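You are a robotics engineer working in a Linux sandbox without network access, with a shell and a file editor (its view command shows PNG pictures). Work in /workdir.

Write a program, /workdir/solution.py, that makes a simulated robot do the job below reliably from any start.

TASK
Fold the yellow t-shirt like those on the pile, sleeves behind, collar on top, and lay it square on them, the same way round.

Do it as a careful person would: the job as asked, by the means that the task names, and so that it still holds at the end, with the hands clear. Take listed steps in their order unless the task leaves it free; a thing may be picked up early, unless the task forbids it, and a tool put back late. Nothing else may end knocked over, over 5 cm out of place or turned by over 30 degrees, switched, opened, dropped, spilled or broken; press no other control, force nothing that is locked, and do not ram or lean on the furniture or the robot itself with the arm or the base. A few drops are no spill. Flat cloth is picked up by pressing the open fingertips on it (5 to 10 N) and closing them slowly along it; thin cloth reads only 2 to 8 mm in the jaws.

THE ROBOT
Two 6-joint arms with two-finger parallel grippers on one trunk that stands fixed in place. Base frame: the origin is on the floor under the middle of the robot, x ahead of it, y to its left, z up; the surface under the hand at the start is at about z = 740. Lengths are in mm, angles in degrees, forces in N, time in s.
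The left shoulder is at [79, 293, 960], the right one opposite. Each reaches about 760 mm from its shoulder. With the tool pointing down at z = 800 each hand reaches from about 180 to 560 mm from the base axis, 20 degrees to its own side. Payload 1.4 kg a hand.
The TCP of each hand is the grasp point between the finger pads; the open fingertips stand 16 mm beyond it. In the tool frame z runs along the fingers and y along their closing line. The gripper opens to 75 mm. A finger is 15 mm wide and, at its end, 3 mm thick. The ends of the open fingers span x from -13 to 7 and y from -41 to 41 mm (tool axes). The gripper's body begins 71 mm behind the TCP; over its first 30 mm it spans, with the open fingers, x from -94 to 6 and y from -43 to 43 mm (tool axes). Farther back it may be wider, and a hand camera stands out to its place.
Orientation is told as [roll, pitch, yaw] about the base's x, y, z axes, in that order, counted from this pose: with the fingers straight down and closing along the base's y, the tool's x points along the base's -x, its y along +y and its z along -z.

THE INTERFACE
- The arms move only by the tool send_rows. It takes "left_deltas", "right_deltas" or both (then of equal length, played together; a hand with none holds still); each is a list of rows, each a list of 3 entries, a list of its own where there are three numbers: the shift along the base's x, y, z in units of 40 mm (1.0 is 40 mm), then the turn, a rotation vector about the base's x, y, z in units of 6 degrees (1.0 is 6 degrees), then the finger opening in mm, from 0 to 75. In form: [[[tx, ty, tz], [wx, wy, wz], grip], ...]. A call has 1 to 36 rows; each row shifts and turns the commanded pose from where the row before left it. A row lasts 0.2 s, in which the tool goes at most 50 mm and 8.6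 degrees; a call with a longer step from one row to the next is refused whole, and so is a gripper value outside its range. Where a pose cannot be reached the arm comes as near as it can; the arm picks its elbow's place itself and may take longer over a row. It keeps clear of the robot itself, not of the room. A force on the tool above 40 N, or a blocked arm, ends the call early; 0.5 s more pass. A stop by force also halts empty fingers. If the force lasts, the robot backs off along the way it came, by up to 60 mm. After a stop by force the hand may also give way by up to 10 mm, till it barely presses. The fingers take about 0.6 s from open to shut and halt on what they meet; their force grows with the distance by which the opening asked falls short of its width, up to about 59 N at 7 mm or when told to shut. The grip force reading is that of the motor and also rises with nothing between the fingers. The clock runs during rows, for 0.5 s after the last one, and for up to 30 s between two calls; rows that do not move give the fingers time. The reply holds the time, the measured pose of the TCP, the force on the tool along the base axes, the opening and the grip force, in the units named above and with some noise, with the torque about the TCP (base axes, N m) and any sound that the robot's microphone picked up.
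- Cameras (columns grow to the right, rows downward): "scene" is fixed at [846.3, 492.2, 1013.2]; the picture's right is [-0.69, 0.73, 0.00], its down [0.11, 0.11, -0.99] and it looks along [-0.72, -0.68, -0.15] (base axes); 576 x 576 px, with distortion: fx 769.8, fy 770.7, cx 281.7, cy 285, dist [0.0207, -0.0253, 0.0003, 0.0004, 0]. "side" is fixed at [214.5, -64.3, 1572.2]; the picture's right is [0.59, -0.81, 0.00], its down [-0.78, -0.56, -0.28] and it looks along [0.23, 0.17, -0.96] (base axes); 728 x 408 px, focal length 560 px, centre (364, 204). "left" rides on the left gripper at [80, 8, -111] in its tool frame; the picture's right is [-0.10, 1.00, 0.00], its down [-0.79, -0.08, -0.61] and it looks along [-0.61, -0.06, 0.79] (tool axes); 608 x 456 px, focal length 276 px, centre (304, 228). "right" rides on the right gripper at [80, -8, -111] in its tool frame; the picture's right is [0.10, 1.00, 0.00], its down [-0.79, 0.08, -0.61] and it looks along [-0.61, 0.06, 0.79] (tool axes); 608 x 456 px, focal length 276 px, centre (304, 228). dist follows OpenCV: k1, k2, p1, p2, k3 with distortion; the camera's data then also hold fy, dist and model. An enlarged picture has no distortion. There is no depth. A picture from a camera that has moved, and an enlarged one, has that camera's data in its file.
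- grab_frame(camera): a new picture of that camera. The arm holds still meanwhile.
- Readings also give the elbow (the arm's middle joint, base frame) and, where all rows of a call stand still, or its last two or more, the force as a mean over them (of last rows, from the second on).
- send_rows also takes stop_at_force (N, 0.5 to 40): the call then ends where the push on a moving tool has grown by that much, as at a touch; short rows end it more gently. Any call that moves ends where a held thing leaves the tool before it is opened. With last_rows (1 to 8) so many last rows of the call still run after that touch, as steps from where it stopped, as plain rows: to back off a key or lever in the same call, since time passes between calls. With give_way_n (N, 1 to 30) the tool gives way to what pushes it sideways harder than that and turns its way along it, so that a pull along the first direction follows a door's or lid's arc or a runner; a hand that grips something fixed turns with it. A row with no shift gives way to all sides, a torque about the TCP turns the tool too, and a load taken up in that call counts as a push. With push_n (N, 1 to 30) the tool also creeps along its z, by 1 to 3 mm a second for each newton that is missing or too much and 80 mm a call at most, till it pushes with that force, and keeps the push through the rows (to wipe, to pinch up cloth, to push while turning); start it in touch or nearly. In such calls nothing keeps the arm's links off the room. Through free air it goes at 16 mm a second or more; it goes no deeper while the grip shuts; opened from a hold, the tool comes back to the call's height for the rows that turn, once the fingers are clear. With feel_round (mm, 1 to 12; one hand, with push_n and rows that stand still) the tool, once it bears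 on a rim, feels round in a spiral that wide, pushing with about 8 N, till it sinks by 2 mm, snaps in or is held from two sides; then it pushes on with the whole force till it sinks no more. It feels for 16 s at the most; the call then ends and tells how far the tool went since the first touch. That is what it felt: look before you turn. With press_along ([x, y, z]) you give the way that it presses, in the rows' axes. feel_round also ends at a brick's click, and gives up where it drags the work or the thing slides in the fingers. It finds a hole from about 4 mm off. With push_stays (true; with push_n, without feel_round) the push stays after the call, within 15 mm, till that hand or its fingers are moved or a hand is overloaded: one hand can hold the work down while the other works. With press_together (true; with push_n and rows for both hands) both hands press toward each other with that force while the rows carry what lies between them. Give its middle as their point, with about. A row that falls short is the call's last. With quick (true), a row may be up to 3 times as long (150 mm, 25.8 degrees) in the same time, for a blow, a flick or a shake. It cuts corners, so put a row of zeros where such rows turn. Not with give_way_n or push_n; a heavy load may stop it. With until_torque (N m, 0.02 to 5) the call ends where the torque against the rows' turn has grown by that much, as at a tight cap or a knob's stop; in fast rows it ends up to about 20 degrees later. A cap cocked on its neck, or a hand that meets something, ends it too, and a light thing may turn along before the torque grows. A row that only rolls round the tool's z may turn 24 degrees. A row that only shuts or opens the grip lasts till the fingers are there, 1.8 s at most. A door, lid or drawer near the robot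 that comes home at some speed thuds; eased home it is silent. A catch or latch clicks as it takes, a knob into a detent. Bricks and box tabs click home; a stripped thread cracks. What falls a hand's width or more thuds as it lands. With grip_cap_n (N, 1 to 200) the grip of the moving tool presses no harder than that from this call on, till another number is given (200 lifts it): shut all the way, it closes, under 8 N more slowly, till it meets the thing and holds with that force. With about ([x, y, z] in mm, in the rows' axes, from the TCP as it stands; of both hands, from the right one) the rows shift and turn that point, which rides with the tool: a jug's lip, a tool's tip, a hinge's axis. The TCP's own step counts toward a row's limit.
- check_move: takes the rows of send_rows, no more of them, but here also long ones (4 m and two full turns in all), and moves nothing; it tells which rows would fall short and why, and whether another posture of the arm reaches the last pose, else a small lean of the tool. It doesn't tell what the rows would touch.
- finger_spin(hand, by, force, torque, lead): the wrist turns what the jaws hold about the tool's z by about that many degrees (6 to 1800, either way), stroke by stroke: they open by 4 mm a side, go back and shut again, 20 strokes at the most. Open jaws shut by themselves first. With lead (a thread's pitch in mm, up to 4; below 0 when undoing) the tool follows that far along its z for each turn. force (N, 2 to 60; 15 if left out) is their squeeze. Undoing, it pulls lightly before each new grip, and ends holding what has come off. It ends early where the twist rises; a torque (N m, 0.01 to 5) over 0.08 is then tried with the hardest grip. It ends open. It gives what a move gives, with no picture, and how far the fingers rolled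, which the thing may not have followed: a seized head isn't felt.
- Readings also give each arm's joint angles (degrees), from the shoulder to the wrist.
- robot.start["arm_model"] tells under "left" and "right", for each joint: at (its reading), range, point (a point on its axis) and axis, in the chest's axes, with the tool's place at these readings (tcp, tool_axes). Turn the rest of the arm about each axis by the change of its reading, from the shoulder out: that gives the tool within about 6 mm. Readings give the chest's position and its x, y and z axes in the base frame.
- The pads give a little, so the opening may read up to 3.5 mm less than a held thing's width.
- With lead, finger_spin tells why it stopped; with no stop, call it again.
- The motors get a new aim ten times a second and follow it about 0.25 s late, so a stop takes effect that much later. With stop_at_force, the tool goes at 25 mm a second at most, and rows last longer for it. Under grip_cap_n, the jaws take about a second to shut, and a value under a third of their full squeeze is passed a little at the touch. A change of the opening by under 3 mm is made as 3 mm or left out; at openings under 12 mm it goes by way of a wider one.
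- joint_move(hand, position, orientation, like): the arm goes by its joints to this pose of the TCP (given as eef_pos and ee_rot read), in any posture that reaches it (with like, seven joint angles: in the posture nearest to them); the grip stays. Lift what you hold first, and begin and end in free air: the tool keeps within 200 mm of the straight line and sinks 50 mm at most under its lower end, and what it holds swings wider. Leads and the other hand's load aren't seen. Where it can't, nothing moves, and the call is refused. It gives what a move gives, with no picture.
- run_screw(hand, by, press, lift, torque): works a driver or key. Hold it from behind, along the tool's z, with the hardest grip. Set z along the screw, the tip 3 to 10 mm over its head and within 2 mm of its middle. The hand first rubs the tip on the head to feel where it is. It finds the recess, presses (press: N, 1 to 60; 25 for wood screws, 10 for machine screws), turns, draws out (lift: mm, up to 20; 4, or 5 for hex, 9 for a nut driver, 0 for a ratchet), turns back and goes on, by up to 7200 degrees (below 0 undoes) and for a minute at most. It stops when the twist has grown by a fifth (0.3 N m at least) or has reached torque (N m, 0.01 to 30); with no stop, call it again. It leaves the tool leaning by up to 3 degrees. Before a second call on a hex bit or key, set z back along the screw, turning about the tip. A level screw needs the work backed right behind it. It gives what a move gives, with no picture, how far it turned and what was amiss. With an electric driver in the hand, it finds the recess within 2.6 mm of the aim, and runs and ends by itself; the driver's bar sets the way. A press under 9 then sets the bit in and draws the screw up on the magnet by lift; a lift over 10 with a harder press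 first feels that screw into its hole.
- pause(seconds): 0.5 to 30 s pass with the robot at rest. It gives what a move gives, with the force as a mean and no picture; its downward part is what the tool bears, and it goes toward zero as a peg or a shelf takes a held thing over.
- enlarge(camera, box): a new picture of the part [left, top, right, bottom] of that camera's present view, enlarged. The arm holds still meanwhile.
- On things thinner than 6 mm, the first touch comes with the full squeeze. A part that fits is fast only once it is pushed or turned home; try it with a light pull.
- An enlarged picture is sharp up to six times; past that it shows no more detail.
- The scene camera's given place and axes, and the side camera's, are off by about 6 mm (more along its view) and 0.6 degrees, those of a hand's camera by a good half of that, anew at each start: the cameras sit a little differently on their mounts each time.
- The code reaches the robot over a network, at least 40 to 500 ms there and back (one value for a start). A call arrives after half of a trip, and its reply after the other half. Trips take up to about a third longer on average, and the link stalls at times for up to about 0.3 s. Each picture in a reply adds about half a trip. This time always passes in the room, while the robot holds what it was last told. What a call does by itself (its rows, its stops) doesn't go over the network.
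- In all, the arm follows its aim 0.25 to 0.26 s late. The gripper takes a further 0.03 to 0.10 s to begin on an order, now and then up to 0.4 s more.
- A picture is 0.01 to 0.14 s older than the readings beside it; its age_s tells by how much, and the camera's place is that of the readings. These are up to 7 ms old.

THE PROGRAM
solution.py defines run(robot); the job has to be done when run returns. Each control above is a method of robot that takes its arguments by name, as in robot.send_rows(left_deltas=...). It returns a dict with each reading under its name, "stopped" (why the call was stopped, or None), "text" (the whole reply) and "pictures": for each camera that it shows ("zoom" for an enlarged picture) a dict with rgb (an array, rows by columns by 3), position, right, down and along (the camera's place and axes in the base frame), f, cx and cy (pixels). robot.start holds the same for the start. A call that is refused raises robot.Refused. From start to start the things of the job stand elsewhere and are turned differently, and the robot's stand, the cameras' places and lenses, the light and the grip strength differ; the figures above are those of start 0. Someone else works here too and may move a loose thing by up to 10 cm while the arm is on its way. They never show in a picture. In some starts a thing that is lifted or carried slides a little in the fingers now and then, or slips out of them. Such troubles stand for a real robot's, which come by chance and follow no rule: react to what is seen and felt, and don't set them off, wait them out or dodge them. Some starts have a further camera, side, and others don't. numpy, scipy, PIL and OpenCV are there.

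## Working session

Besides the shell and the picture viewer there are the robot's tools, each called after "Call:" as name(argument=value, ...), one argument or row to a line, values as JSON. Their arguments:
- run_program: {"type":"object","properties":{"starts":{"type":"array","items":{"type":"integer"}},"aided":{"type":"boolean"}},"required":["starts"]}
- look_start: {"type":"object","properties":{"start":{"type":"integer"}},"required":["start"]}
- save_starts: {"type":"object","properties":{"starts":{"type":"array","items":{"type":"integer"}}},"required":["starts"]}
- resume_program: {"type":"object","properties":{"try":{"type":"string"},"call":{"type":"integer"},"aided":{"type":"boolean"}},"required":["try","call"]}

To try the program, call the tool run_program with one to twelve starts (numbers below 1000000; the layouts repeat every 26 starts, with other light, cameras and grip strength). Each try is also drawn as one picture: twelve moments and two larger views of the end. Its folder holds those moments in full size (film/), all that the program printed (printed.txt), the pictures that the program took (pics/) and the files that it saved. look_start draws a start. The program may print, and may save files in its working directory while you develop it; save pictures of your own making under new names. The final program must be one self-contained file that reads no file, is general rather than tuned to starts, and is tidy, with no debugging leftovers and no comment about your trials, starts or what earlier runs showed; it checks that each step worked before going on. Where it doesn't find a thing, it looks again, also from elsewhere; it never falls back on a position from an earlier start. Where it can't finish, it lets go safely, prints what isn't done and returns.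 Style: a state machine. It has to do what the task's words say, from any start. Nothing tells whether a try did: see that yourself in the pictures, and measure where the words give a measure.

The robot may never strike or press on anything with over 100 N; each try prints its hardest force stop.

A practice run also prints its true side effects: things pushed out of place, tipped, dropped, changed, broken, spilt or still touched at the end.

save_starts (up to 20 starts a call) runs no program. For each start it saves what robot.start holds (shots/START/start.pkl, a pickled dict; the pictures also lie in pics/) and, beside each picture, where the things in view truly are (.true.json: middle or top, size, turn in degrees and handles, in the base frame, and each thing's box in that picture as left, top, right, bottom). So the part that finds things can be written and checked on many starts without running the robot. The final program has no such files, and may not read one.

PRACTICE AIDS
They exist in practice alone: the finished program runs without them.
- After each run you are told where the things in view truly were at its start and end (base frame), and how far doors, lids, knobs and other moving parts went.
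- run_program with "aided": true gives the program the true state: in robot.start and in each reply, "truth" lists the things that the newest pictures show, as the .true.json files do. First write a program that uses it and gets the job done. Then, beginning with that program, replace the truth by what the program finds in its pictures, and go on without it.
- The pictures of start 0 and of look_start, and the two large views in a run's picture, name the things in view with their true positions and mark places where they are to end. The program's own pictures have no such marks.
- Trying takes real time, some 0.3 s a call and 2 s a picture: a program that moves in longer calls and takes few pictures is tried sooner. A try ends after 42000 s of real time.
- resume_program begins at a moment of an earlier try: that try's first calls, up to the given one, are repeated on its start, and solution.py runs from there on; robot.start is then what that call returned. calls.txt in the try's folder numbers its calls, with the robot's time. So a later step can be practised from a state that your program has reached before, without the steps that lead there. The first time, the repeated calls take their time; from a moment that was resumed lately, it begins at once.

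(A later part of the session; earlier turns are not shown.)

Call:
run_program(
  starts=[2990,2991,2992,2993,2994,2995,2996,2997,2998,2999,3000,3001],
)

```text
start 2990: the program ran to its end; ended at 352 s after 301 calls; force stops 0; side effects: none; picture: runs/067_start2990/film.png
truly, at the start (base frame, mm): yellow t-shirt middle [519.0, 19.0, 742.0], its own corners (two of the hem, then the upper outer ends) [[313.0, -178.0, 742.0], [266.0, 151.0, 742.0], [597.0, 285.0, 743.0], [668.0, -215.0, 743.0]], the middle of its top edge [720.0, 48.0, 742.0], 100% lying open; folded yellow t-shirt middle [456.0, -315.0, 792.0], turned -99.0 degrees; folded yellow t-shirt middle [458.0, -329.0, 771.0], turned -98.0 degrees; folded yellow t-shirt middle [464.0, -325.0, 750.0], turned -100.0 degrees
truly, at the end (base frame, mm): yellow t-shirt middle [439.0, -323.0, 815.0], its own corners (two of the hem, then the upper outer ends) [[526.0, -308.0, 811.0], [517.0, -367.0, 811.0], [439.0, -290.0, 812.0], [452.0, -350.0, 813.0]], the middle of its top edge [555.0, -338.0, 804.0], 28% lying open; folded yellow t-shirt middle [456.0, -315.0, 792.0], turned -99.0 degrees; folded yellow t-shirt middle [458.0, -329.0, 771.0], turned -98.0 degrees; folded yellow t-shirt middle [464.0, -325.0, 750.0], turned -100.0 degrees
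The shirt lies folded on the pile.

start 2991: the program ran to its end; ended at 431 s after 303 calls; force stops 0; side effects: none; picture: runs/067_start2991/film.png
truly, at the start (base frame, mm): yellow t-shirt middle [446.0, 56.0, 742.0], its own corners (two of the hem, then the upper outer ends) [[226.0, -126.0, 742.0], [204.0, 206.0, 742.0], [544.0, 315.0, 743.0], [577.0, -189.0, 743.0]], the middle of its top edge [648.0, 69.0, 742.0], 100% lying open; folded yellow t-shirt middle [297.0, -368.0, 792.0], turned -99.0 degrees; folded yellow t-shirt middle [299.0, -382.0, 771.0], turned -98.0 degrees; folded yellow t-shirt middle [305.0, -378.0, 750.0], turned -101.0 degrees
truly, at the end (base frame, mm): yellow t-shirt middle [291.0, -366.0, 816.0], its own corners (two of the hem, then the upper outer ends) [[388.0, -356.0, 812.0], [364.0, -430.0, 818.0], [306.0, -348.0, 807.0], [307.0, -401.0, 812.0]], the middle of its top edge [394.0, -393.0, 810.0], 27% lying open; folded yellow t-shirt middle [297.0, -368.0, 792.0], turned -99.0 degrees; folded yellow t-shirt middle [299.0, -382.0, 771.0], turned -98.0 degrees; folded yellow t-shirt middle [305.0, -378.0, 750.0], turned -101.0 degrees
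The shirt lies folded on the pile.

start 2992: the program ran to its end; ended at 430 s after 306 calls; force stops 0; side effects: none; picture: runs/067_start2992/film.png
truly, at the start (base frame, mm): yellow t-shirt middle [498.0, 139.0, 742.0], its own corners (two of the hem, then the upper outer ends) [[315.0, -81.0, 742.0], [232.0, 242.0, 742.0], [546.0, 412.0, 743.0], [672.0, -77.0, 743.0]], the middle of its top edge [694.0, 190.0, 742.0], 100% lying open; folded yellow t-shirt middle [540.0, -360.0, 792.0], turned -93.0 degrees
truly, at the end (base frame, mm): yellow t-shirt middle [524.0, -366.0, 815.0], its own corners (two of the hem, then the upper outer ends) [[606.0, -338.0, 811.0], [602.0, -421.0, 814.0], [540.0, -362.0, 807.0], [549.0, -387.0, 811.0]], the middle of its top edge [636.0, -361.0, 804.0], 28% lying open; folded yellow t-shirt middle [540.0, -360.0, 792.0], turned -93.0 degrees; folded yellow t-shirt middle [544.0, -368.0, 771.0], turned -91.0 degrees; folded yellow t-shirt middle [549.0, -365.0, 750.0], turned -94.0 degrees
The shirt lies folded on the pile.

start 2993: the program ran to its end; ended at 347 s after 301 calls; force stops 0; side effects: none; picture: runs/067_start2993/film.png
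truly, at the start (base frame, mm): yellow t-shirt middle [415.0, -22.0, 742.0], its own corners (two of the hem, then the upper outer ends) [[170.0, -168.0, 742.0], [198.0, 164.0, 742.0], [551.0, 220.0, 743.0], [508.0, -283.0, 743.0]], the middle of its top edge [617.0, -38.0, 742.0], 100% lying open; folded yellow t-shirt middle [382.0, -492.0, 792.0], turned -72.0 degrees; folded yellow t-shirt middle [388.0, -497.0, 771.0], turned -71.0 degrees; folded yellow t-shirt middle [391.0, -488.0, 750.0], turned -73.0 degrees
truly, at the end (base frame, mm): yellow t-shirt middle [364.0, -489.0, 815.0], its own corners (two of the hem, then the upper outer ends) [[435.0, -440.0, 812.0], [461.0, -503.0, 813.0], [373.0, -440.0, 812.0], [407.0, -523.0, 826.0]], the middle of its top edge [470.0, -450.0, 804.0], 28% lying open; folded yellow t-shirt middle [380.0, -494.0, 792.0], turned -70.0 degrees; folded yellow t-shirt middle [387.0, -498.0, 771.0], turned -70.0 degrees; folded yellow t-shirt middle [391.0, -488.0, 750.0], turned -73.0 degrees
The shirt lies folded on the pile.

start 2994: the program ran to its end; ended at 395 s after 307 calls; force stops 0; side effects: none; picture: runs/067_start2994/film.png
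truly, at the start (base frame, mm): yellow t-shirt middle [430.0, 33.0, 742.0], its own corners (two of the hem, then the upper outer ends) [[202.0, -138.0, 742.0], [195.0, 195.0, 742.0], [540.0, 288.0, 743.0], [550.0, -217.0, 743.0]], the middle of its top edge [633.0, 37.0, 742.0], 100% lying open; folded yellow t-shirt middle [444.0, -409.0, 792.0], turned -104.0 degrees; folded yellow t-shirt middle [445.0, -422.0, 771.0], turned -103.0 degrees; folded yellow t-shirt middle [451.0, -415.0, 750.0], turned -106.0 degrees
truly, at the end (base frame, mm): yellow t-shirt middle [428.0, -412.0, 816.0], its own corners (two of the hem, then the upper outer ends) [[504.0, -401.0, 811.0], [484.0, -463.0, 817.0], [442.0, -385.0, 810.0], [454.0, -465.0, 817.0]], the middle of its top edge [539.0, -444.0, 804.0], 28% lying open; folded yellow t-shirt middle [444.0, -409.0, 792.0], turned -104.0 degrees; folded yellow t-shirt middle [445.0, -422.0, 771.0], turned -103.0 degrees; folded yellow t-shirt middle [451.0, -415.0, 750.0], turned -106.0 degrees
The shirt lies folded on the pile.

start 2995: the program ran to its end; ended at 405 s after 298 calls; force stops 0; side effects: none; picture: runs/067_start2995/film.png
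truly, at the start (base frame, mm): yellow t-shirt middle [464.0, 90.0, 742.0], its own corners (two of the hem, then the upper outer ends) [[223.0, -62.0, 742.0], [243.0, 270.0, 742.0], [594.0, 335.0, 743.0], [563.0, -169.0, 743.0]], the middle of its top edge [666.0, 78.0, 742.0], 100% lying open; folded yellow t-shirt middle [368.0, -347.0, 792.0], turned -96.0 degrees; folded yellow t-shirt middle [370.0, -358.0, 771.0], turned -95.0 degrees; folded yellow t-shirt middle [376.0, -354.0, 750.0], turned -98.0 degrees
truly, at the end (base frame, mm): yellow t-shirt middle [358.0, -345.0, 815.0], its own corners (two of the hem, then the upper outer ends) [[437.0, -337.0, 812.0], [435.0, -390.0, 816.0], [396.0, -313.0, 814.0], [386.0, -391.0, 818.0]], the middle of its top edge [471.0, -360.0, 804.0], 27% lying open; folded yellow t-shirt middle [368.0, -347.0, 792.0], turned -96.0 degrees; folded yellow t-shirt middle [370.0, -358.0, 771.0], turned -95.0 degrees; folded yellow t-shirt middle [376.0, -354.0, 750.0], turned -98.0 degrees
The shirt lies folded on the pile.

start 2996: the program ran to its end; ended at 423 s after 274 calls; force stops 0; side effects: none; picture: runs/067_start2996/film.png
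truly, at the start (base frame, mm): yellow t-shirt middle [476.0, 107.0, 742.0], its own corners (two of the hem, then the upper outer ends) [[298.0, -116.0, 742.0], [208.0, 204.0, 742.0], [517.0, 381.0, 743.0], [655.0, -105.0, 743.0]], the middle of its top edge [671.0, 162.0, 742.0], 100% lying open; folded yellow t-shirt middle [319.0, -292.0, 792.0], turned -79.0 degrees; folded yellow t-shirt middle [325.0, -293.0, 771.0], turned -78.0 degrees; folded yellow t-shirt middle [329.0, -286.0, 750.0], turned -81.0 degrees
truly, at the end (base frame, mm): yellow t-shirt middle [314.0, -305.0, 814.0], its own corners (two of the hem, then the upper outer ends) [[397.0, -272.0, 812.0], [395.0, -323.0, 811.0], [331.0, -262.0, 811.0], [353.0, -348.0, 817.0]], the middle of its top edge [429.0, -284.0, 804.0], 28% lying open; folded yellow t-shirt middle [319.0, -292.0, 792.0], turned -79.0 degrees; folded yellow t-shirt middle [325.0, -293.0, 771.0], turned -78.0 degrees; folded yellow t-shirt middle [329.0, -286.0, 750.0], turned -81.0 degrees
The shirt lies folded on the pile.

start 2997: the program ran to its end; ended at 354 s after 307 calls; force stops 0; side effects: none; picture: runs/067_start2997/film.png
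truly, at the start (base frame, mm): yellow t-shirt middle [489.0, -35.0, 742.0], its own corners (two of the hem, then the upper outer ends) [[241.0, -177.0, 742.0], [276.0, 154.0, 742.0], [630.0, 204.0, 743.0], [577.0, -298.0, 743.0]], the middle of its top edge [691.0, -57.0, 742.0], 100% lying open; folded yellow t-shirt middle [345.0, -413.0, 792.0], turned -75.0 degrees; folded yellow t-shirt middle [351.0, -416.0, 771.0], turned -74.0 degrees; folded yellow t-shirt middle [355.0, -407.0, 750.0], turned -77.0 degrees
truly, at the end (base frame, mm): yellow t-shirt middle [331.0, -409.0, 815.0], its own corners (two of the hem, then the upper outer ends) [[393.0, -357.0, 812.0], [393.0, -436.0, 816.0], [349.0, -358.0, 814.0], [361.0, -443.0, 821.0]], the middle of its top edge [438.0, -392.0, 805.0], 28% lying open; folded yellow t-shirt middle [345.0, -413.0, 792.0], turned -75.0 degrees; folded yellow t-shirt middle [351.0, -416.0, 771.0], turned -74.0 degrees; folded yellow t-shirt middle [355.0, -407.0, 750.0], turned -77.0 degrees
The shirt lies folded on the pile.

start 2998: the program ran to its end; ended at 355 s after 276 calls; force stops 0; side effects: none; picture: runs/067_start2998/film.png
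truly, at the start (base frame, mm): yellow t-shirt middle [476.0, 73.0, 742.0], its own corners (two of the hem, then the upper outer ends) [[313.0, -161.0, 742.0], [202.0, 153.0, 742.0], [500.0, 349.0, 743.0], [668.0, -127.0, 743.0]], the middle of its top edge [667.0, 141.0, 742.0], 100% lying open; folded yellow t-shirt middle [367.0, -401.0, 792.0], turned -103.0 degrees; folded yellow t-shirt middle [368.0, -414.0, 771.0], turned -102.0 degrees; folded yellow t-shirt middle [374.0, -408.0, 750.0], turned -105.0 degrees
truly, at the end (base frame, mm): yellow t-shirt middle [352.0, -411.0, 815.0], its own corners (two of the hem, then the upper outer ends) [[436.0, -391.0, 811.0], [406.0, -474.0, 817.0], [391.0, -393.0, 807.0], [364.0, -476.0, 825.0]], the middle of its top edge [455.0, -465.0, 804.0], 29% lying open; folded yellow t-shirt middle [367.0, -401.0, 792.0], turned -103.0 degrees; folded yellow t-shirt middle [368.0, -414.0, 771.0], turned -102.0 degrees; folded yellow t-shirt middle [374.0, -408.0, 750.0], turned -105.0 degrees
The shirt lies folded on the pile.

start 2999: the program ran to its end; ended at 388 s after 306 calls; force stops 0; side effects: none; picture: runs/067_start2999/film.png
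truly, at the start (base frame, mm): yellow t-shirt middle [453.0, 81.0, 742.0], its own corners (two of the hem, then the upper outer ends) [[288.0, -152.0, 742.0], [180.0, 163.0, 742.0], [479.0, 357.0, 743.0], [644.0, -120.0, 743.0]], the middle of its top edge [644.0, 147.0, 742.0], 100% lying open; folded yellow t-shirt middle [415.0, -349.0, 792.0], turned -107.0 degrees; folded yellow t-shirt middle [415.0, -359.0, 771.0], turned -106.0 degrees; folded yellow t-shirt middle [422.0, -353.0, 750.0], turned -108.0 degrees
truly, at the end (base frame, mm): yellow t-shirt middle [398.0, -346.0, 814.0], its own corners (two of the hem, then the upper outer ends) [[483.0, -342.0, 811.0], [466.0, -413.0, 812.0], [410.0, -316.0, 813.0], [418.0, -385.0, 814.0]], the middle of its top edge [511.0, -382.0, 804.0], 29% lying open; folded yellow t-shirt middle [414.0, -349.0, 792.0], turned -107.0 degrees; folded yellow t-shirt middle [415.0, -359.0, 771.0], turned -106.0 degrees; folded yellow t-shirt middle [422.0, -353.0, 750.0], turned -108.0 degrees
The shirt lies folded on the pile.

start 3000: the program ran to its end; ended at 366 s after 304 calls; force stops 0; side effects: none; picture: runs/067_start3000/film.png
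truly, at the start (base frame, mm): yellow t-shirt middle [490.0, 60.0, 742.0], its own corners (two of the hem, then the upper outer ends) [[323.0, -171.0, 742.0], [217.0, 145.0, 742.0], [519.0, 336.0, 743.0], [678.0, -143.0, 743.0]], the middle of its top edge [682.0, 124.0, 742.0], 100% lying open; folded yellow t-shirt middle [399.0, -399.0, 792.0], turned -95.0 degrees; folded yellow t-shirt middle [402.0, -410.0, 771.0], turned -94.0 degrees; folded yellow t-shirt middle [408.0, -406.0, 750.0], turned -97.0 degrees
truly, at the end (base frame, mm): yellow t-shirt middle [392.0, -392.0, 816.0], its own corners (two of the hem, then the upper outer ends) [[476.0, -374.0, 812.0], [473.0, -461.0, 811.0], [413.0, -402.0, 807.0], [377.0, -350.0, 813.0]], the middle of its top edge [507.0, -413.0, 804.0], 28% lying open; folded yellow t-shirt middle [399.0, -400.0, 792.0], turned -95.0 degrees; folded yellow t-shirt middle [402.0, -410.0, 771.0], turned -94.0 degrees; folded yellow t-shirt middle [408.0, -406.0, 750.0], turned -97.0 degrees
The shirt lies folded on the pile.

start 3001: the program ran to its end; ended at 315 s after 277 calls; force stops 0; side effects: none; picture: runs/067_start3001/film.png
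truly, at the start (base frame, mm): yellow t-shirt middle [465.0, 112.0, 742.0], its own corners (two of the hem, then the upper outer ends) [[192.0, 28.0, 742.0], [298.0, 344.0, 742.0], [654.0, 315.0, 743.0], [493.0, -164.0, 743.0]], the middle of its top edge [657.0, 48.0, 742.0], 100% lying open; folded yellow t-shirt middle [384.0, -370.0, 792.0], turned -81.0 degrees; folded yellow t-shirt middle [390.0, -371.0, 771.0], turned -79.0 degrees; folded yellow t-shirt middle [395.0, -364.0, 750.0], turned -82.0 degrees
truly, at the end (base frame, mm): yellow t-shirt middle [372.0, -377.0, 815.0], its own corners (two of the hem, then the upper outer ends) [[455.0, -334.0, 811.0], [456.0, -388.0, 812.0], [375.0, -360.0, 807.0], [395.0, -406.0, 818.0]], the middle of its top edge [485.0, -357.0, 804.0], 28% lying open; folded yellow t-shirt middle [384.0, -370.0, 792.0], turned -81.0 degrees; folded yellow t-shirt middle [390.0, -371.0, 771.0], turned -79.0 degrees; folded yellow t-shirt middle [395.0, -364.0, 750.0], turned -82.0 degrees
The shirt lies folded on the pile.
```

```bash
cd /workdir && sed -n 900,1485p solution.py | head -c 29000
```

```text
    """Slide the shirt from one frame to another, each hand pressing on it, with the first pair in reach."""
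    count = int(np.linalg.norm(start.point(*HOLDS.T) - end.point(*HOLDS.T), axis=1).max() / 12) + 2
    shift, spin = end.origin - start.origin, wrap(end.angle - start.angle)
    frames = [Frame(*(start.origin + t * shift)[:2], start.angle + t * spin) for t in np.r_[0, ease(count)]]

    def path(arm, hold, other, yaw, lean):
        taut = 3 * (hold - other) / np.linalg.norm(hold - other)
        tips = [frame.point(*(hold + taut * min(1, k / 3)), CLOTH) for k, frame in enumerate(frames)]
        if hold[0] < PATTERN[1, 0]:
            axes = [attitude(0, -lean, -arm.side * yaw)] * len(tips)
        else:
            axes = arm.leans([tip + 60 * UP for tip in tips], bearing(tips[-1] - arm.points[0]))
        return [Pose(tip, tool, 0) for tip, tool in zip(tips, axes)]

    for left, right in pairs:
        for posture in ((80, 30), (80, 40), (0, -8), (45, 0)):
            try:
                paths = {rig.left: path(rig.left, left, right, *posture),
                         rig.right: path(rig.right, right, left, *posture)}
            except Trouble:
                continue
            above = {arm: poses[0].but(60 * UP) for arm, poses in paths.items()}
            if rig.allows({arm: [above[arm]] + [pose.but(-5 * UP, press=4) for pose in poses] + [poses[-1].but(50 * UP)]
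                           for arm, poses in paths.items()}) and rig.tries(above):
                press_along(rig, paths, 4)
                return
    raise Trouble("the hands do not reach the shirt")


def shove(rig, arm, patch, start, end, spin):
    """Move a folded shirt under the two open fingertips, from start to end, and turn it on the way."""
    first, last = (bearing(point - arm.points[0]) for point in (start, end))
    count = int(max(abs(spin) / 6, np.linalg.norm(end - start) / 12)) + 2
    turned, shares = spin + np.clip(spin, -4.5, 4.5), np.r_[0, ease(count)]      # the cloth follows a little late
    yaws = ((first + last - turned) / 2 if abs(spin) > 30 else last - turned) + shares * turned
    tips = [np.r_[(start + t * (end - start))[:2], TABLE + 8] for t in shares]
    path = [Pose(tip, tool, 75) for tip, tool in zip(tips, arm.leans(tips, yaws))]
    rig.travel({arm: path[0].but(85 * UP, grip=0)})
    confirm(rig, [arm], patch)
    rig.follow({arm: [arm.goal.but(grip=75)]})
    press_along(rig, {arm: path}, 3)


def closing_line(pose, toward):
    """The direction along the jaws' closing line that points most nearly the given way."""
    return pose.axes[:, 1] * np.sign(pose.axes[:, 1] @ toward)


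def astride(arm, edge, inward):
    """Open jaws across a flat edge: one finger bears on the table just outside it, the other on the cloth."""
    opening = 33
    tip = edge + heading(inward) * opening / 2
    axes = arm.leans([tip - 8 * UP, tip + 30 * UP] * 2, wrap(2 * (inward - 90)) / 2, -6)[1]
    return Pose(tip, turn(heading(inward + 90), -2.5) @ axes, opening)


def pinch(rig, grips):
    """Pinch up cloth, for {arm: (pose, inward)}: the inner finger stays and the outer one closes on it."""
    for _ in range(3):
        touch(rig, {arm: pose for arm, (pose, _) in grips.items()}, 6)
        rig.follow({arm: [arm.goal.but(shut / 2 * closing_line(pose, heading(inward)), grip=pose.grip - shut)
                          for shut in pose.grip * np.arange(1, 9) / 8] for arm, (pose, inward) in grips.items()})
        grips = {arm: (pose.but((-3 if arm.holds() else 9) * heading(inward)), inward)
                 for arm, (pose, inward) in grips.items() if arm.gap < BOTH_PLIES}
        if not grips:
            return
        rig.follow({arm: [arm.goal.but(height * UP, grip=pose.grip, press=0) for height in (3, 6, 15, 22)]
                    for arm, (pose, _) in grips.items()})
    raise Trouble("the fingers do not get hold of the cloth")


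def letting_go(pose, toward, wipe):
    """Open the jaws in a direction, wipe the pinched curl flat that way, and draw the hand back."""
    line = closing_line(pose, toward)
    path = [pose.but(k / 2 * line * (1, 1, 0) + abs(k / 2 * line[2]) * UP, grip=k, press=0) for k in (12, 18, 24)]
    level = line * (1, 1, 0) / np.linalg.norm(line[:2])
    path += [path[-1].but(t * wipe * level) for t in (0.2, 0.4, 0.6, 0.8, 1.0)]
    return path + [path[-1].but(k * (0.6 * UP - 0.5 * pose.axes[:, 2])) for k in (10, 28, 50)]


def carry_over(rig, paths, toward, steps=slice(None)):
    """Carry pinched cloth along the paths, or these steps of them. If a hand loses it, the other lays it back."""
    try:
        rig.follow({arm: path[steps] for arm, path in paths.items()})
    except Trouble:
        reached = [np.argmin([np.linalg.norm(pose.tip - arm.goal.tip) for pose in path])
                   for arm, path in paths.items() if arm.holds()]
        if reached:
            rig.follow({arm: [pose.but(8 * UP) for pose in path[min(reached)::-1]] for arm, path in paths.items()})
            rig.carry({arm: letting_go(arm.goal, -toward, 20) for arm in paths})
        raise


def take_side(rig, arm, frame, side, edge, pattern):
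    """Pinch the shirt's side at edge, a (u, distance from the middle). Gives the frame as this hand finds it.

    With a pattern, the shirt is flat here and the hand's camera checks its place from close by."""
    point, other = frame.point(edge[0], side * edge[1], CLOTH), rig.other(arm)
    aside = {} if other.holds() else {other: Pose((400, other.side * 330, 900), attitude(), 0)}
    slants = frame.angle - side * np.array([59, 52, 44, 34, 24])
    for inward in slants:
        pose = astride(arm, point, inward)
        if (pose.tip + pose.axes @ CAMERA)[0] > FRONT or inward == slants[-1]:
            rig.travel({arm: pose.but(55 * UP, grip=0), **aside})
            if rig.allows({arm: [pose, pose.but(-5 * UP - 6 * frame.u, press=6)]}):
                break
    shift = np.zeros(3)
    if pattern is not None:
        found, _, share = fit_shirt(shoot(rig, [arm]), frame, pattern, False)
        if share > 0.08:
            shift = found.point(edge[0], side * edge[1], CLOTH) - point
        elif not other.holds():
            raise Trouble("the shirt does not seem to be where it was")
    pinch(rig, {arm: (pose.but(shift), inward)})
    return Frame(*(frame.origin + shift)[:2], frame.angle)


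def flap_path(arm, frame, side, line, yaw, rolls, height, haste):
    """The arc on which a hand lays the cloth that it holds over a line, given as a distance from the middle.

    With haste above 1 the hand turns to its last yaw early, which keeps it farther from the other hand."""
    u, v = frame.local(arm.goal.tip) * (1, side)
    flap, shares = max(v - line, 15), ease(16)
    along, up = np.cos(np.pi * shares), np.sin(np.pi * shares)
    across = v + flap * (along - 1 - 0.15 * up) + 22 * shares        # with slack for the round of the fold
    heights = arm.goal.tip[2] + (0.8 * flap + 8) * up + height * shares
    tips = [frame.point(u, side * offset, z) for offset, z in zip(across, heights)]
    first = bearing(turn(frame.u, -side * rolls[0]) @ arm.goal.axes[:, 1]) - 90
    axes = arm.leans(tips, first + np.minimum(haste * shares, 1) * wrap(frame.angle - side * yaw - first))
    return arm.within_reach([Pose(tip, turn(frame.u, side * np.interp(t, (0, 1), rolls)) @ tool, 0)
                             for t, tip, tool in zip(shares, tips, axes)])


def fold_side(rig, frame, side, hem, sleeve, lines, layer, pattern=None):
    """Fold one side in, by its hem, its sleeve or both; lines are the fold's distances from the middle there."""
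    across, beside = (rig.right, rig.left) if side > 0 else (rig.left, rig.right)
    flaps = {}
    if hem is not None:
        found = take_side(rig, across, frame, side, hem, pattern)
        rig.go({across: across.goal.but(3 * UP, press=0, axes=turn(frame.u, side * HEM_ROLLS[0]) @ across.goal.axes)})
        if not across.holds():
            raise Trouble("the hem has slipped from the fingers")
        flaps[across] = found, side, lines[0], 10, HEM_ROLLS, 5
    if sleeve is not None:
        found = take_side(rig, beside, frame, side, sleeve, pattern)
        flaps[beside] = found, side, lines[1], 30, (0, 0), 16 + 8 * layer
    for haste in (1, 1.6, 2.6):
        paths = {arm: flap_path(arm, *flap, haste) for arm, flap in flaps.items()}
        if rig.allows({arm: [pose.but((arm is across) * 8 * frame.u) for pose in path] for arm, path in paths.items()}):
            break
    carry_over(rig, paths, -side * frame.v)
    rig.carry({arm: letting_go(arm.goal, -side * frame.v, 38 if arm is beside else 0) for arm in paths})
    rig.carry(rig.route({arm: arm.goal.but(arm.side * 70 * frame.v + 20 * UP) for arm in paths}))


def collar_path(arm, held, strip, length, pull, sideways, lean, roll):
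    """The way of a hand that holds a shoulder: up, over and down at a slant, so that the strip rolls over itself.

    Once the fold has formed, the last steps go farther by the pull, which takes the slack out of the upper half."""
    frame, path = strip.frame, []
    first, v = frame.local(held.tip)
    last = Pose(0, turn(frame.v, -roll) @ attitude(0, -lean, frame.angle - arm.side * 80), 0)
    foot = strip.length - 2 * length + 39 - roll - lean        # where the falling leg would meet the table
    half = (first - foot) / 2
    for t, pulled in zip(ease(ARC_STEPS), np.interp(range(ARC_STEPS), (ARC_LOOK - 1, ARC_STEPS - 1), (0, pull))):
        u = first + t * (foot + 26 - first)
        height = np.hypot(half, 60) - np.hypot(u - foot - half, 60)
        tip = frame.point(u - pulled, v + arm.side * min(8 * t, 2) + t * sideways, held.tip[2] + height)
        path.append(Pose(tip, held.toward(last, t).axes, 0))
    return arm.within_reach(path)


def collar_paths(rig, held, strip, *shape):
    """The ways of both hands, leaning so that they keep clear of each other and of the robot."""
    frame, lean, roll = strip.frame, 27, 8
    for _ in range(6):
        paths = {arm: collar_path(arm, pose, strip, *shape, lean, roll) for arm, pose in held.items()}
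        wholes = {arm: path + letting_go(path[-1], -frame.u, COLLAR_WIPE) for arm, path in paths.items()}
        hindrance = rig.hindrance({arm: [pose.but(-3 * arm.side * frame.v) for pose in wholes[arm]] for arm in held})
        if not hindrance:
            break
        lean, roll = (lean + 4, roll) if "other arm" in hindrance else (lean, roll - 4)
    return paths


def take_shoulders(rig, strip):
    """Pinch the strip by its two far corners. Gives how far to the left of the strip's axis their middle is."""
    frame, grips = strip.frame, {}
    _, right, left = np.median(strip.patch.sides(strip.length - 65, strip.length - 35), 0)
    for arm, v in ((rig.left, left - 12), (rig.right, right + 12)):
        edge = frame.point(np.median(strip.patch.ends(v - 7, v + 7)[:, 2]), v, CLOTH)
        inward = frame.angle - arm.side * 135
        grips[arm] = astride(arm, edge - 5 * heading(inward), inward), inward
    rig.travel({arm: pose.but(45 * UP, grip=0) for arm, (pose, _) in grips.items()})
    confirm(rig, rig.arms, strip.patch)
    rig.follow({arm: [arm.goal.but(grip=pose.grip)] for arm, (pose, _) in grips.items()})
    pinch(rig, grips)
    return (left + right) / 2


def fold_collar(rig, strip, length, offset):
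    """Lay the shoulders on the hem, at an offset to the side, so that the shirt ends as long as asked.

    Before they come down, the hands look where the fold has formed, and so how much slack there is to take out."""
    frame, sideways = strip.frame, offset - take_shoulders(rig, strip)
    held, wanted = {arm: arm.goal for arm in rig.arms}, length - ROLL_ON
    carry_over(rig, collar_paths(rig, held, strip, wanted, TAUT, sideways), -frame.u, slice(ARC_LOOK))
    formed = strip.length - BEND - lower_length(shoot(rig, rig.arms), frame)
    pull = TAUT + 2 * np.clip(formed - wanted, 0, 8)
    carry_over(rig, collar_paths(rig, held, strip, wanted, pull, sideways), -frame.u, slice(ARC_LOOK, None))
    rig.carry({arm: letting_go(arm.goal, -frame.u, COLLAR_WIPE) for arm in rig.arms})


def leaning(arm, frame, tip, pitch, lean):
    """A pose at the tip that leans across the frame toward the other arm, and how much of that lean is out of reach."""
    for lack in range(0, 61, 3):
        pose = Pose(tip, turn(frame.u, arm.side * (lack - lean)) @ attitude(0, -pitch, frame.angle), 0)
        if arm.solve(pose, arm.zero, margin=6) is not None:
            break
    return pose, lack


def lower_finger(pose):
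    return pose.tip - pose.grip / 2 * closing_line(pose, UP)


def skim(rig, arm, way, length):
    """From a touch of the table, move the lower fingertip along it, so lightly that it does not stick."""
    start = lower_finger(arm.pose())
    rig.follow({arm: [arm.goal.but((arm.pose().tip[2] + 1 - arm.goal.tip[2]) * UP, press=0)]})
    for done, aim in zip((0, 0.3, 0.55, 1, 1), (0.3, 0.55, 1, 1, 1)):
        moved = lower_finger(arm.pose()) - start
        stuck = moved @ way < done * length - 6
        if done == 1 and not stuck:
            break
        rise = 2.5 if stuck else np.clip(1 - moved[2], -4, 0)
        rig.go({arm: arm.goal.but((aim - done) * length * way + rise * UP)}, speed=5)


def scoop(rig, arm, pose, way):
    """Slip the lower finger under the edge of a folded shirt and shut the jaws on it.

    The upper finger comes straight down, so that it does not shift the top layer against the others."""
    touch(rig, {arm: pose}, 2)
    if arm.pose().tip[2] > pose.tip[2] + 12:
        raise Trouble("the finger does not get down beside the shirt")
    skim(rig, arm, way, BEFORE + UNDER)
    dive = JAWS / 2 * closing_line(pose, UP) * (1, 1, -1)
    rig.follow({arm: [arm.goal.but(t * (dive + 8 * t * UP), grip=(1 - t) * JAWS) for t in np.arange(1, 9) / 8]})


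def put_back(rig, arm, pose, way):
    """Lay a scooped edge down again, open the jaws upward and draw the lower finger out."""
    rig.go({arm: pose.but(3 * UP)}, speed=10)
    rig.follow({arm: [arm.goal.but(k / 2 * closing_line(pose, UP), grip=k) for k in (14, 22, 30)]})
    rig.carry(rig.route({arm: arm.goal.but(15 * UP - 45 * way)}, speed=10))


def smooth_out(rig, arm, outward):
    """Open the jaws outward and stroke the edge that they held flat, with the inner finger."""
    def dip(pose):                              # of that finger's lowest corner, however the tool has to tip
        return pose.grip / 2 * closing_line(pose, outward)[2] + FINGER / 2 * abs(pose.axes[2, 0])
    line = closing_line(arm.goal, outward) * (1, 1, 0) + 0.25 * UP
    path = [arm.goal.but(k / 2 * line, grip=k) for k in (14, 22, 30)]
    path += [path[-1].but(t * (45 * outward - 5 * UP)) for t in np.arange(1, 7) / 6]
    path += [path[-1].but(k * (UP + 0.4 * outward)) for k in (8, 20, 38, 60)]
    rig.carry({arm: [pose.but(dip(tipped) * UP) for pose, tipped in zip(path, arm.within_reach(path))]})


def draw_onto(rig, arm, package, pile, top, thickness):
    """Take the folded shirt by the side next to the pile, draw it up over the pile and lay it down.

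    The shirt always trails at a slant: hanging, it would fall open, and flat, it would drag the pile along."""
    def stations(u, v, pitch):
        u += (pile.length - package.length) / 2
        return [leaning(arm, pile.frame, pile.frame.point(u, v - side * short, top + height), pitch, lean)
                for short, height, lean in ONTO_PILE]

    def near_edge(patch):
        return np.median(patch.sides(along - 15, along + 15)[:, 2 if side > 0 else 1])
    side, frame, along = arm.side, package.frame, BALANCE * package.length
    edge, way = near_edge(package.patch), -side * frame.v
    room = abs(pile.frame.local(frame.point(along, edge))[1]) - pile.width / 2 - BEFORE
    lean = min(58, np.degrees(np.arctan2(room, top - TABLE + 25)))
    for pitch in range(0, 41, 5):
        pose, lack = leaning(arm, frame, frame.point(along, edge, TABLE + 20), pitch, lean)
        if lack < 4 and max(lack for _, lack in stations(along + 8, side * 60, pitch)) < 10:
            break
    beside = frame.point(along, edge + side * BEFORE, TABLE + 2)
    pose = Pose(beside + JAWS / 2 * closing_line(pose, UP), pose.axes, JAWS)
    rig.travel({arm: pose.but(70 * UP, grip=0)})
    if not abs(near_edge(Patch(confirm(rig, [arm], package.patch), frame, (along, 0), CLOTH)) - edge) < 20:
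        doubt(rig, package.patch)
    scoop(rig, arm, pose, way)
    shut, (u, v) = arm.goal, frame.local(arm.pose().tip)
    rig.carry(rig.route({arm: leaning(arm, frame, frame.point(u, v + side * 10, TABLE + 58), pitch, 48)[0]}, speed=10))
    if arm.gap < thickness:
        put_back(rig, arm, shut, way)
        raise Trouble("the jaws do not hold all layers of the shirt")
    rig.carry(rig.route(*[{arm: pose} for pose, _ in stations(u, v, pitch)], speed=16))
    smooth_out(rig, arm, side * pile.frame.v)


# ---------------------------------------------------------------- the job

TWIRL_REACH = 440.0                             # an upright hand turns freely within this radius
STAGE = 355.0                                   # the folded shirt waits this far beside the pile
FLAT_HEM, STRIP_HEM = 287.0, 248.0              # how far ahead the hem lies for folding the sides and the collar
DROOP = 12.0                                    # the length that is lost where the collar sinks over the hem
NEAT = 25.0                                     # how far size and edges may be from those of the pile
MOST_VISITS, MOST_TROUBLES = 12, 3              # of one state


class Job:
    """The state machine. Each state looks or acts and returns the next one; None ends the job."""

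    def __init__(self, robot):
        self.rig = Rig(robot)
        self.visits, self.troubles = Counter(), Counter()
        self.frame = self.pattern = None        # the shirt while it lies open
        self.pile = self.top = self.arm = None  # the pile, the print on its top and the arm next to it
        self.sides = []                         # the sides that are still to be folded in
        self.strip = self.package = None        # the shirt with its sides in, and fully folded
        self.middle = self.angle = None         # where the folded shirt is expected
        self.views = []
        self.undone = "the shirt is not folded"

    def run(self):
        state = self.find_shirt
        while state is not None:
            name = state.__name__
            self.visits[name] += 1
            try:
                if self.visits[name] > MOST_VISITS:
                    raise Trouble("it does not get better")
                state = state()
            except Exception as trouble:       # also a refused call, or a measure with nothing to go on
                print(f"Trouble in {name}: {trouble}")
                self.troubles[name] += 1
                self.rig.withdraw()
                state = self.second_look(state) if self.troubles[name] < MOST_TROUBLES else None
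        print(f"Not done: {self.undone}." if self.undone else "The shirt lies folded on the pile.")

    def second_look(self, state):
        """The state to go on with after trouble: the one that looks at what the troubled one works on."""
        return {self.centre_shirt: self.check_flat, self.fold_side: self.check_side, self.draw_in: self.check_strip,
                self.fold_collar: self.check_strip, self.line_up: self.check_package,
                self.lay_on: self.draw_back}.get(state, state)

    def find_shirt(self):
        """Find the open shirt, and calibrate the arms and their cameras on its outline."""
        rig, wider = self.rig, 35 * self.troubles["find_shirt"]
        self.views = look(rig, *[mirrored(rig, (x, y + wider, z), yaw, pitch) for x, y, z, yaw, pitch in (
            (330, 165, 975, 0, 0), (400, 210, 955, -75, 0), (500, 170, 915, -30, -10),
            (330, 150, 885, 30, 0), (270, 150, 865, 0, 0))])
        balance(self.views)
        frame, likeness = match_pattern(Plan(self.views))
        if likeness < 0.55:
            raise Trouble("no open shirt is in sight")
        self.frame, self.pattern, share = fit_shirt(self.views, frame, PATTERN, True)
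        for arm in rig.arms:
            arm.goal = arm.pose().but(grip=0)
        if share < 0.6:
            raise Trouble("the shirt's outline does not show")
        return self.find_pile if self.pile is None else self.centre_shirt

    def find_pile(self):
        """Find the pile in the views so far, or else by looking outward on both sides."""
        again = self.troubles["find_pile"]
        near = None if again else find_pile(self.views)
        if near is None:
            self.views = look(self.rig, *[
                {arm: vantage(arm, np.array([x, arm.side * y, TABLE + 60]), arm.side * (yaw - 30 * again), 330)
                 for arm in self.rig.arms} for x, y, yaw in ((450, 400, 0), (400, 580, 45), (560, 560, 45))])
            near = find_pile(self.views)
        if near is None:
            raise Trouble("no pile is in sight")
        self.arm = self.rig.left if near[1] > 0 else self.rig.right
        self.measure_pile(near)
        self.sides = [self.arm.side, -self.arm.side]
        self.rig.travel({self.arm: self.rig.rest(self.arm)})
        return self.centre_shirt

    def measure_pile(self, near):
        views = look_round(self.rig, self.arm, np.r_[near[:2], TABLE + 62])
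        mark = find_print(views, np.r_[near[:2], TABLE + 62])
        if mark is None:
            raise Trouble("the top of the pile does not show")
        pile = measure_folded(views, mark, mark[2] - 5)
        if pile.likeness < 0:
            raise Trouble("the collar on the pile does not show")
        self.pile, self.top = pile, mark

    def room(self, frame):
        """How much farther than needed the pile is from a flat shirt and from the fingers that pinch it."""
        pile, flip = self.pile, (1, self.arm.side)

        def distance(points):
            offset = pile.frame.local(frame.point(*(points * flip).T)) - (pile.length / 2 - 8, 0)
            return np.linalg.norm(np.maximum(np.abs(offset) - (pile.length / 2, pile.width / 2), 0), axis=1).min()
        return min(distance(np.array([HEM_CORNER, SLEEVE_END])) - 30, distance(outline_samples(self.pattern)[0]) - 8)

    def centre_shirt(self):
        """Slide the shirt to where both hands reach its sides, with its sleeve clear of the pile."""
        away = -self.arm.side
        places = [Frame(FLAT_HEM, away * y, away * angle) for y, angle in ((8, 0), (16, 0), (18, 2), (20, 4), (22, 6))]
        wanted = next((frame for frame in places if self.room(frame) > 6), places[-1])
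        along, across = np.abs(wanted.local(self.frame.origin))
        there = along < 15 and across < 22 and abs(wrap(self.frame.angle - wanted.angle)) < 4.5
        if there and self.room(self.frame) > min(self.room(wanted) - 10, 0) or self.visits["centre_shirt"] > 3:
            return self.fold_side
        slide(self.rig, self.frame, wanted, hold_pairs(self.frame, wanted))
        self.frame = wanted
        return self.check_flat

    def check_flat(self):
        """See where the open shirt has got to."""
        views = look_across(self.rig, self.frame.point(220, 0))
        self.frame, _, share = fit_shirt(views, match_pattern(Plan(views))[0], self.pattern, False)
        return self.centre_shirt if share > 0.5 else self.find_shirt

    def fold_lines(self, side):
        """The fold's distances from the middle at the hem and at the sleeve, for the width of the pile.

        The hem is made a little narrower, so that the shoulders will cover it."""
        half = np.full(2, self.pile.width / 2)
        if side != self.arm.side:
            patch = Patch(self.views, self.frame, (200, 0))
            folded = [np.median(np.abs(patch.sides(*zone)[:, 1 if side > 0 else 2])) for zone in ((15, 90), (290, 370))]
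            half -= 0.5 * np.clip(folded - half, -20, 20)
        return half + (-7, 15 if side == self.arm.side else 17)

    def fold_side(self):
        """Fold the next side in, with its sleeve, onto the shirt's back."""
        side, layer = self.sides[0], 2 - len(self.sides)
        fold_side(self.rig, self.frame, side, HEM_CORNER, SLEEVE_END, self.fold_lines(side), layer, self.pattern)
        return self.check_side

    def check_side(self):
        """Look at the side in hand: fold it again if it is flat, tuck in what sticks out, or go on."""
        side, layer = self.sides[0], 2 - len(self.sides)
        self.views = look_across(self.rig, self.frame.point(220, 0))
        frame, _, share = fit_shirt(self.views, self.frame, self.pattern, False)
        if share > 0.3:
            self.frame = frame
        elif layer == 0:
            return self.find_shirt
        u, right, left = Patch(self.views, self.frame, (200, 0)).sides(8, 420).T
        out = left if side > 0 else -right
        if out[u < 60].max(initial=0) > PATTERN[0, 1] - 12 and out.max() > PATTERN[3, 1] - 25:
            return self.fold_side
        loose = []
        for zone in (u < 150, u > 200):
            farthest = out[zone].max(initial=0)
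            places = u[zone & (out > farthest - 8)]
            loose.append((places[len(places) // 4], farthest + 3) if farthest > self.pile.width / 2 + 32 else None)
        if any(loose) and self.visits["tuck", side] < 2:
            self.visits["tuck", side] += 1
            fold_side(self.rig, self.frame, side, *loose, self.fold_lines(side), 1)
            return self.check_side
        self.sides.pop(0)
        if self.sides:
            return self.fold_side
        self.strip = Folded(self.views, self.frame.point(220, 0), self.frame.angle, CLOTH, 300)
        return self.draw_in

    def draw_in(self):
        """Draw the strip nearer, so that the hands reach its shoulders."""
        frame = self.strip.frame
        hem, collar = frame.origin[1], frame.point(self.strip.length, 0)[1]
        if abs(collar) < 22 and abs(frame.angle) < 3.5:
            wanted, holds = Frame(STRIP_HEM, np.clip(hem, -15, 15), frame.angle), [(60, 60), (60, -60)]
        else:
            wanted, holds = Frame(STRIP_HEM, 0, 0), [(320, 0), (60, 0)][::1 if collar > 0 else -1]
        slide(self.rig, frame, wanted, [np.array(holds)])
        self.frame = wanted
        return self.check_strip

    def check_strip(self):
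        """Measure the strip; if its collar is already folded over, go on to that."""
        self.views = look_across(self.rig, self.frame.point(220, 0))
        self.strip = Folded(self.views, self.frame.point(220, 0), self.frame.angle, CLOTH, 300)
        if self.strip.length < 1.5 * self.pile.length:
            self.middle, self.angle = self.frame.point(self.pile.length / 2 - 15, 0), self.frame.angle + 180
            return self.check_package
        self.frame = self.strip.frame
        return self.fold_collar

    def fold_collar(self):
        """Fold the strip to the length of the pile."""
        fold_collar(self.rig, self.strip, self.pile.length + DROOP, 6 * self.arm.side)
        self.middle, self.angle = self.frame.point(self.pile.length / 2 - 15, 0), self.frame.angle + 180
        return self.check_package

    def check_package(self):
        """Measure the folded shirt; if it is still a strip, go back to that."""
        middle = np.r_[self.middle[:2], PACKAGE + 12]
        views = look_round(self.rig, self.arm, middle)
        self.package = package = measure_folded(views, middle, PACKAGE, self.angle)
        if package.length > 1.5 * self.pile.length:
            return self.check_strip
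        mark = find_print(views, np.r_[package.middle()[:2], PACKAGE + 12])
        if mark is not None:                    # a collar that has curled back falls open when the shirt is lifted
            beyond_print = self.pile.length - self.pile.frame.local(self.top)[0] - DROOP / 2
            package.length = max(package.length, package.frame.local(mark)[0] + beyond_print)
        self.middle, self.angle = package.middle(), package.frame.angle
        self.undone = "the folded shirt is not on the pile"
        return self.line_up

    def stage(self):
        """The place beside the pile from which the folded shirt is drawn onto it."""
        place = self.pile.frame.point(self.pile.length / 2, -self.arm.side * STAGE)
        too_far = np.clip(np.linalg.norm((place - self.arm.points[0])[:2]) - 520, 0, 50)
        return place + (max(305 - place[0], 0) - too_far) * self.pile.frame.u

    def line_up(self):
        """Turn the folded shirt the same way round as the pile and bring it beside it."""
        arm, place = self.arm, self.stage()
        spin = wrap(self.pile.frame.angle - self.angle)
        along, across = np.abs(self.pile.frame.local(place) - self.pile.frame.local(self.middle))
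        patience = 1 + 0.5 * max(self.visits["line_up"] - 3, 0)
        if abs(spin) < 9 * patience and along < 25 * patience and across < 28 * patience:
            return self.check_pile
        if abs(spin) > 3
```

Call:
save_starts(
  starts=[2990,2991,2992,2993,2994,2995,2996,2997,2998,2999,3000,3001],
)

```text
shots/2990: start.pkl, pics/000_scene.true.json, pics/000_right.true.json, pics/000_left.true.json, pics/000_side.true.json
shots/2991: start.pkl, pics/000_scene.true.json, pics/000_right.true.json, pics/000_left.true.json, pics/000_side.true.json
shots/2992: start.pkl, pics/000_scene.true.json, pics/000_right.true.json, pics/000_left.true.json, pics/000_side.true.json
shots/2993: start.pkl, pics/000_scene.true.json, pics/000_right.true.json, pics/000_left.true.json, pics/000_side.true.json
shots/2994: start.pkl, pics/000_scene.true.json, pics/000_right.true.json, pics/000_left.true.json, pics/000_side.true.json
shots/2995: start.pkl, pics/000_scene.true.json, pics/000_right.true.json, pics/000_left.true.json, pics/000_side.true.json
shots/2996: start.pkl, pics/000_scene.true.json, pics/000_right.true.json, pics/000_left.true.json, pics/000_side.true.json
shots/2997: start.pkl, pics/000_scene.true.json, pics/000_right.true.json, pics/000_left.true.json, pics/000_side.true.json
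shots/2998: start.pkl, pics/000_scene.true.json, pics/000_right.true.json, pics/000_left.true.json, pics/000_side.true.json
shots/2999: start.pkl, pics/000_scene.true.json, pics/000_right.true.json, pics/000_left.true.json, pics/000_side.true.json
shots/3000: start.pkl, pics/000_scene.true.json, pics/000_right.true.json, pics/000_left.true.json, pics/000_side.true.json
shots/3001: start.pkl, pics/000_scene.true.json, pics/000_right.true.json, pics/000_left.true.json, pics/000_side.true.json
```

```bash
cd /workdir && sed -n 1385,1485p solution.py
```

```text
        self.frame = self.strip.frame
        return self.fold_collar

    def fold_collar(self):
        """Fold the strip to the length of the pile."""
        fold_collar(self.rig, self.strip, self.pile.length + DROOP, 6 * self.arm.side)
        self.middle, self.angle = self.frame.point(self.pile.length / 2 - 15, 0), self.frame.angle + 180
        return self.check_package

    def check_package(self):
        """Measure the folded shirt; if it is still a strip, go back to that."""
        middle = np.r_[self.middle[:2], PACKAGE + 12]
        views = look_round(self.rig, self.arm, middle)
        self.package = package = measure_folded(views, middle, PACKAGE, self.angle)
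        if package.length > 1.5 * self.pile.length:
            return self.check_strip
        mark = find_print(views, np.r_[package.middle()[:2], PACKAGE + 12])
        if mark is not None:                    # a collar that has curled back falls open when the shirt is lifted
            beyond_print = self.pile.length - self.pile.frame.local(self.top)[0] - DROOP / 2
            package.length = max(package.length, package.frame.local(mark)[0] + beyond_print)
        self.middle, self.angle = package.middle(), package.frame.angle
        self.undone = "the folded shirt is not on the pile"
        return self.line_up

    def stage(self):
        """The place beside the pile from which the folded shirt is drawn onto it."""
        place = self.pile.frame.point(self.pile.length / 2, -self.arm.side * STAGE)
        too_far = np.clip(np.linalg.norm((place - self.arm.points[0])[:2]) - 520, 0, 50)
        return place + (max(305 - place[0], 0) - too_far) * self.pile.frame.u

    def line_up(self):
        """Turn the folded shirt the same way round as the pile and bring it beside it."""
        arm, place = self.arm, self.stage()
        spin = wrap(self.pile.frame.angle - self.angle)
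        along, across = np.abs(self.pile.frame.local(place) - self.pile.frame.local(self.middle))
        patience = 1 + 0.5 * max(self.visits["line_up"] - 3, 0)
        if abs(spin) < 9 * patience and along < 25 * patience and across < 28 * patience:
            return self.check_pile
        if abs(spin) > 30:
            offset = (place - arm.points[0]) * (1, 1, 0)
            place = place - offset * max(1 - TWIRL_REACH / np.linalg.norm(offset), 0)
            swing = bearing(offset) - bearing(self.middle - arm.points[0])
            spin = swing + wrap(spin - swing)
        shove(self.rig, arm, self.package.patch, self.middle, place, spin)
        self.middle, self.angle = place, self.pile.frame.angle
        return self.check_package

    def check_pile(self):
        """Make sure that the pile is still where it was."""
        before = self.pile
        self.measure_pile(before.middle())
        shift = np.linalg.norm(self.pile.middle() - before.middle())
        spin = wrap(self.pile.frame.angle - before.frame.angle)
        return self.check_package if shift > 12 or abs(spin) > 5 else self.lay_on

    def lay_on(self):
        """Lay the folded shirt on the pile."""
        draw_onto(self.rig, self.arm, self.package, self.pile, self.top[2], ALL_PLIES[self.troubles["lay_on"]])
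        return self.inspect

    def draw_back(self):
        """Find a shirt that has not got onto the pile, and draw it clear by the side that lies on the table."""
        pile, away = self.pile, -self.arm.side
        between = pile.length / 2, away * (STAGE - 80)
        views = look_round(self.rig, self.arm, pile.frame.point(*between, PACKAGE + 12))
        beside = sorted((away * (pile.width / 2 + 25), away * (STAGE + 200)))
        patch = Patch(views, pile.frame, between, PACKAGE, ((-100, pile.length + 100), beside))
        u, right, left = np.median(patch.sides(-np.inf, np.inf), 0)
        middle = (left if away > 0 else right) - away * self.package.width / 2
        if abs(middle) < STAGE - 60:
            hold = away * (self.package.width / 2 - 55)
            start, end = pile.frame.point(u, middle + hold), pile.frame.point(u, away * STAGE + hold)
            shove(self.rig, self.arm, patch, start, end, 0)
            middle = away * STAGE
        self.middle = pile.frame.point(u, middle)
        return self.check_package

    def inspect(self):
        """See that the shirt lies on top, with its print over that of the pile and its edges on the pile's."""
        pile, middle = self.pile, np.r_[self.pile.middle()[:2], self.top[2] + 22]
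        views = look_round(self.rig, self.arm, middle)
        patch = Patch(views, pile.frame, (110, 0), self.top[2] + 8, ((-120, 340), (-220, 220)))
        right, left = np.median(patch.sides(20, pile.length - 45)[:, 1:], 0) * (-1, 1) - pile.width / 2
        near, far = -np.median(patch.ends(-60, 60)[:, 1]), patch.collar()[0] - pile.length
        mark = find_print(views, middle)
        if max(right, left) > 80 or (mark is not None and mark[2] < self.top[2] + 12):
            return self.draw_back
        if mark is None or max(right, left, near, far, *np.abs(mark - self.top)[:2]) > NEAT:
            self.undone = "the folded shirt does not lie square on the pile"
        elif max(abs(self.package.length - pile.length), abs(self.package.width - pile.width)) > NEAT:
            self.undone = "the shirt on the pile is not folded to the size of the others"
        else:
            self.undone = None
        return self.finish

    def finish(self):
        self.rig.travel({arm: self.rig.rest(arm) for arm in self.rig.arms})


def run(robot):
    Job(robot).run()
```

```bash
cd /workdir && python3 dev/meas.py 067
```

```text
2990 pile 216x180 folded 219x192 | beyond pile (near far right left) [ 2  6 10  2] | print off [ 4 -7 25]
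2991 pile 214x180 folded 213x197 | beyond pile (near far right left) [-4  6  6 14] | print off [ 2 -1 29]
2992 pile 214x182 folded 221x186 | beyond pile (near far right left) [6 4 8 2] | print off [ 4 -4 30]
2993 pile 215x176 folded 221x182 | beyond pile (near far right left) [ 6  0 10 18] | print off [ 3  8 30]
2994 pile 214x182 folded 224x184 | beyond pile (near far right left) [ 2 12  8  0] | print off [11 -8 31]
2995 pile 215x182 folded 220x190 | beyond pile (near far right left) [ 0 10  0  4] | print off [11 -4 32]
2996 pile 215x180 folded 221x190 | beyond pile (near far right left) [ 0 10 14  2] | print off [ 13 -10  29]
2997 pile 216x182 folded 233x196 | beyond pile (near far right left) [12 12  8 12] | print off [21  8 30]
2998 pile 215x180 folded 231x186 | beyond pile (near far right left) [ 2 18 20  0] | print off [ 15 -21  30]
2999 pile 216x180 folded 223x196 | beyond pile (near far right left) [6 6 8 8] | print off [ 4 -3 26]
3000 pile 216x182 folded 223x186 | beyond pile (near far right left) [-2 10  0 16] | print off [13 -3 28]
3001 pile 214x182 folded 220x190 | beyond pile (near far right left) [ 0  8 28  0] | print off [ 5 -6 28]
```

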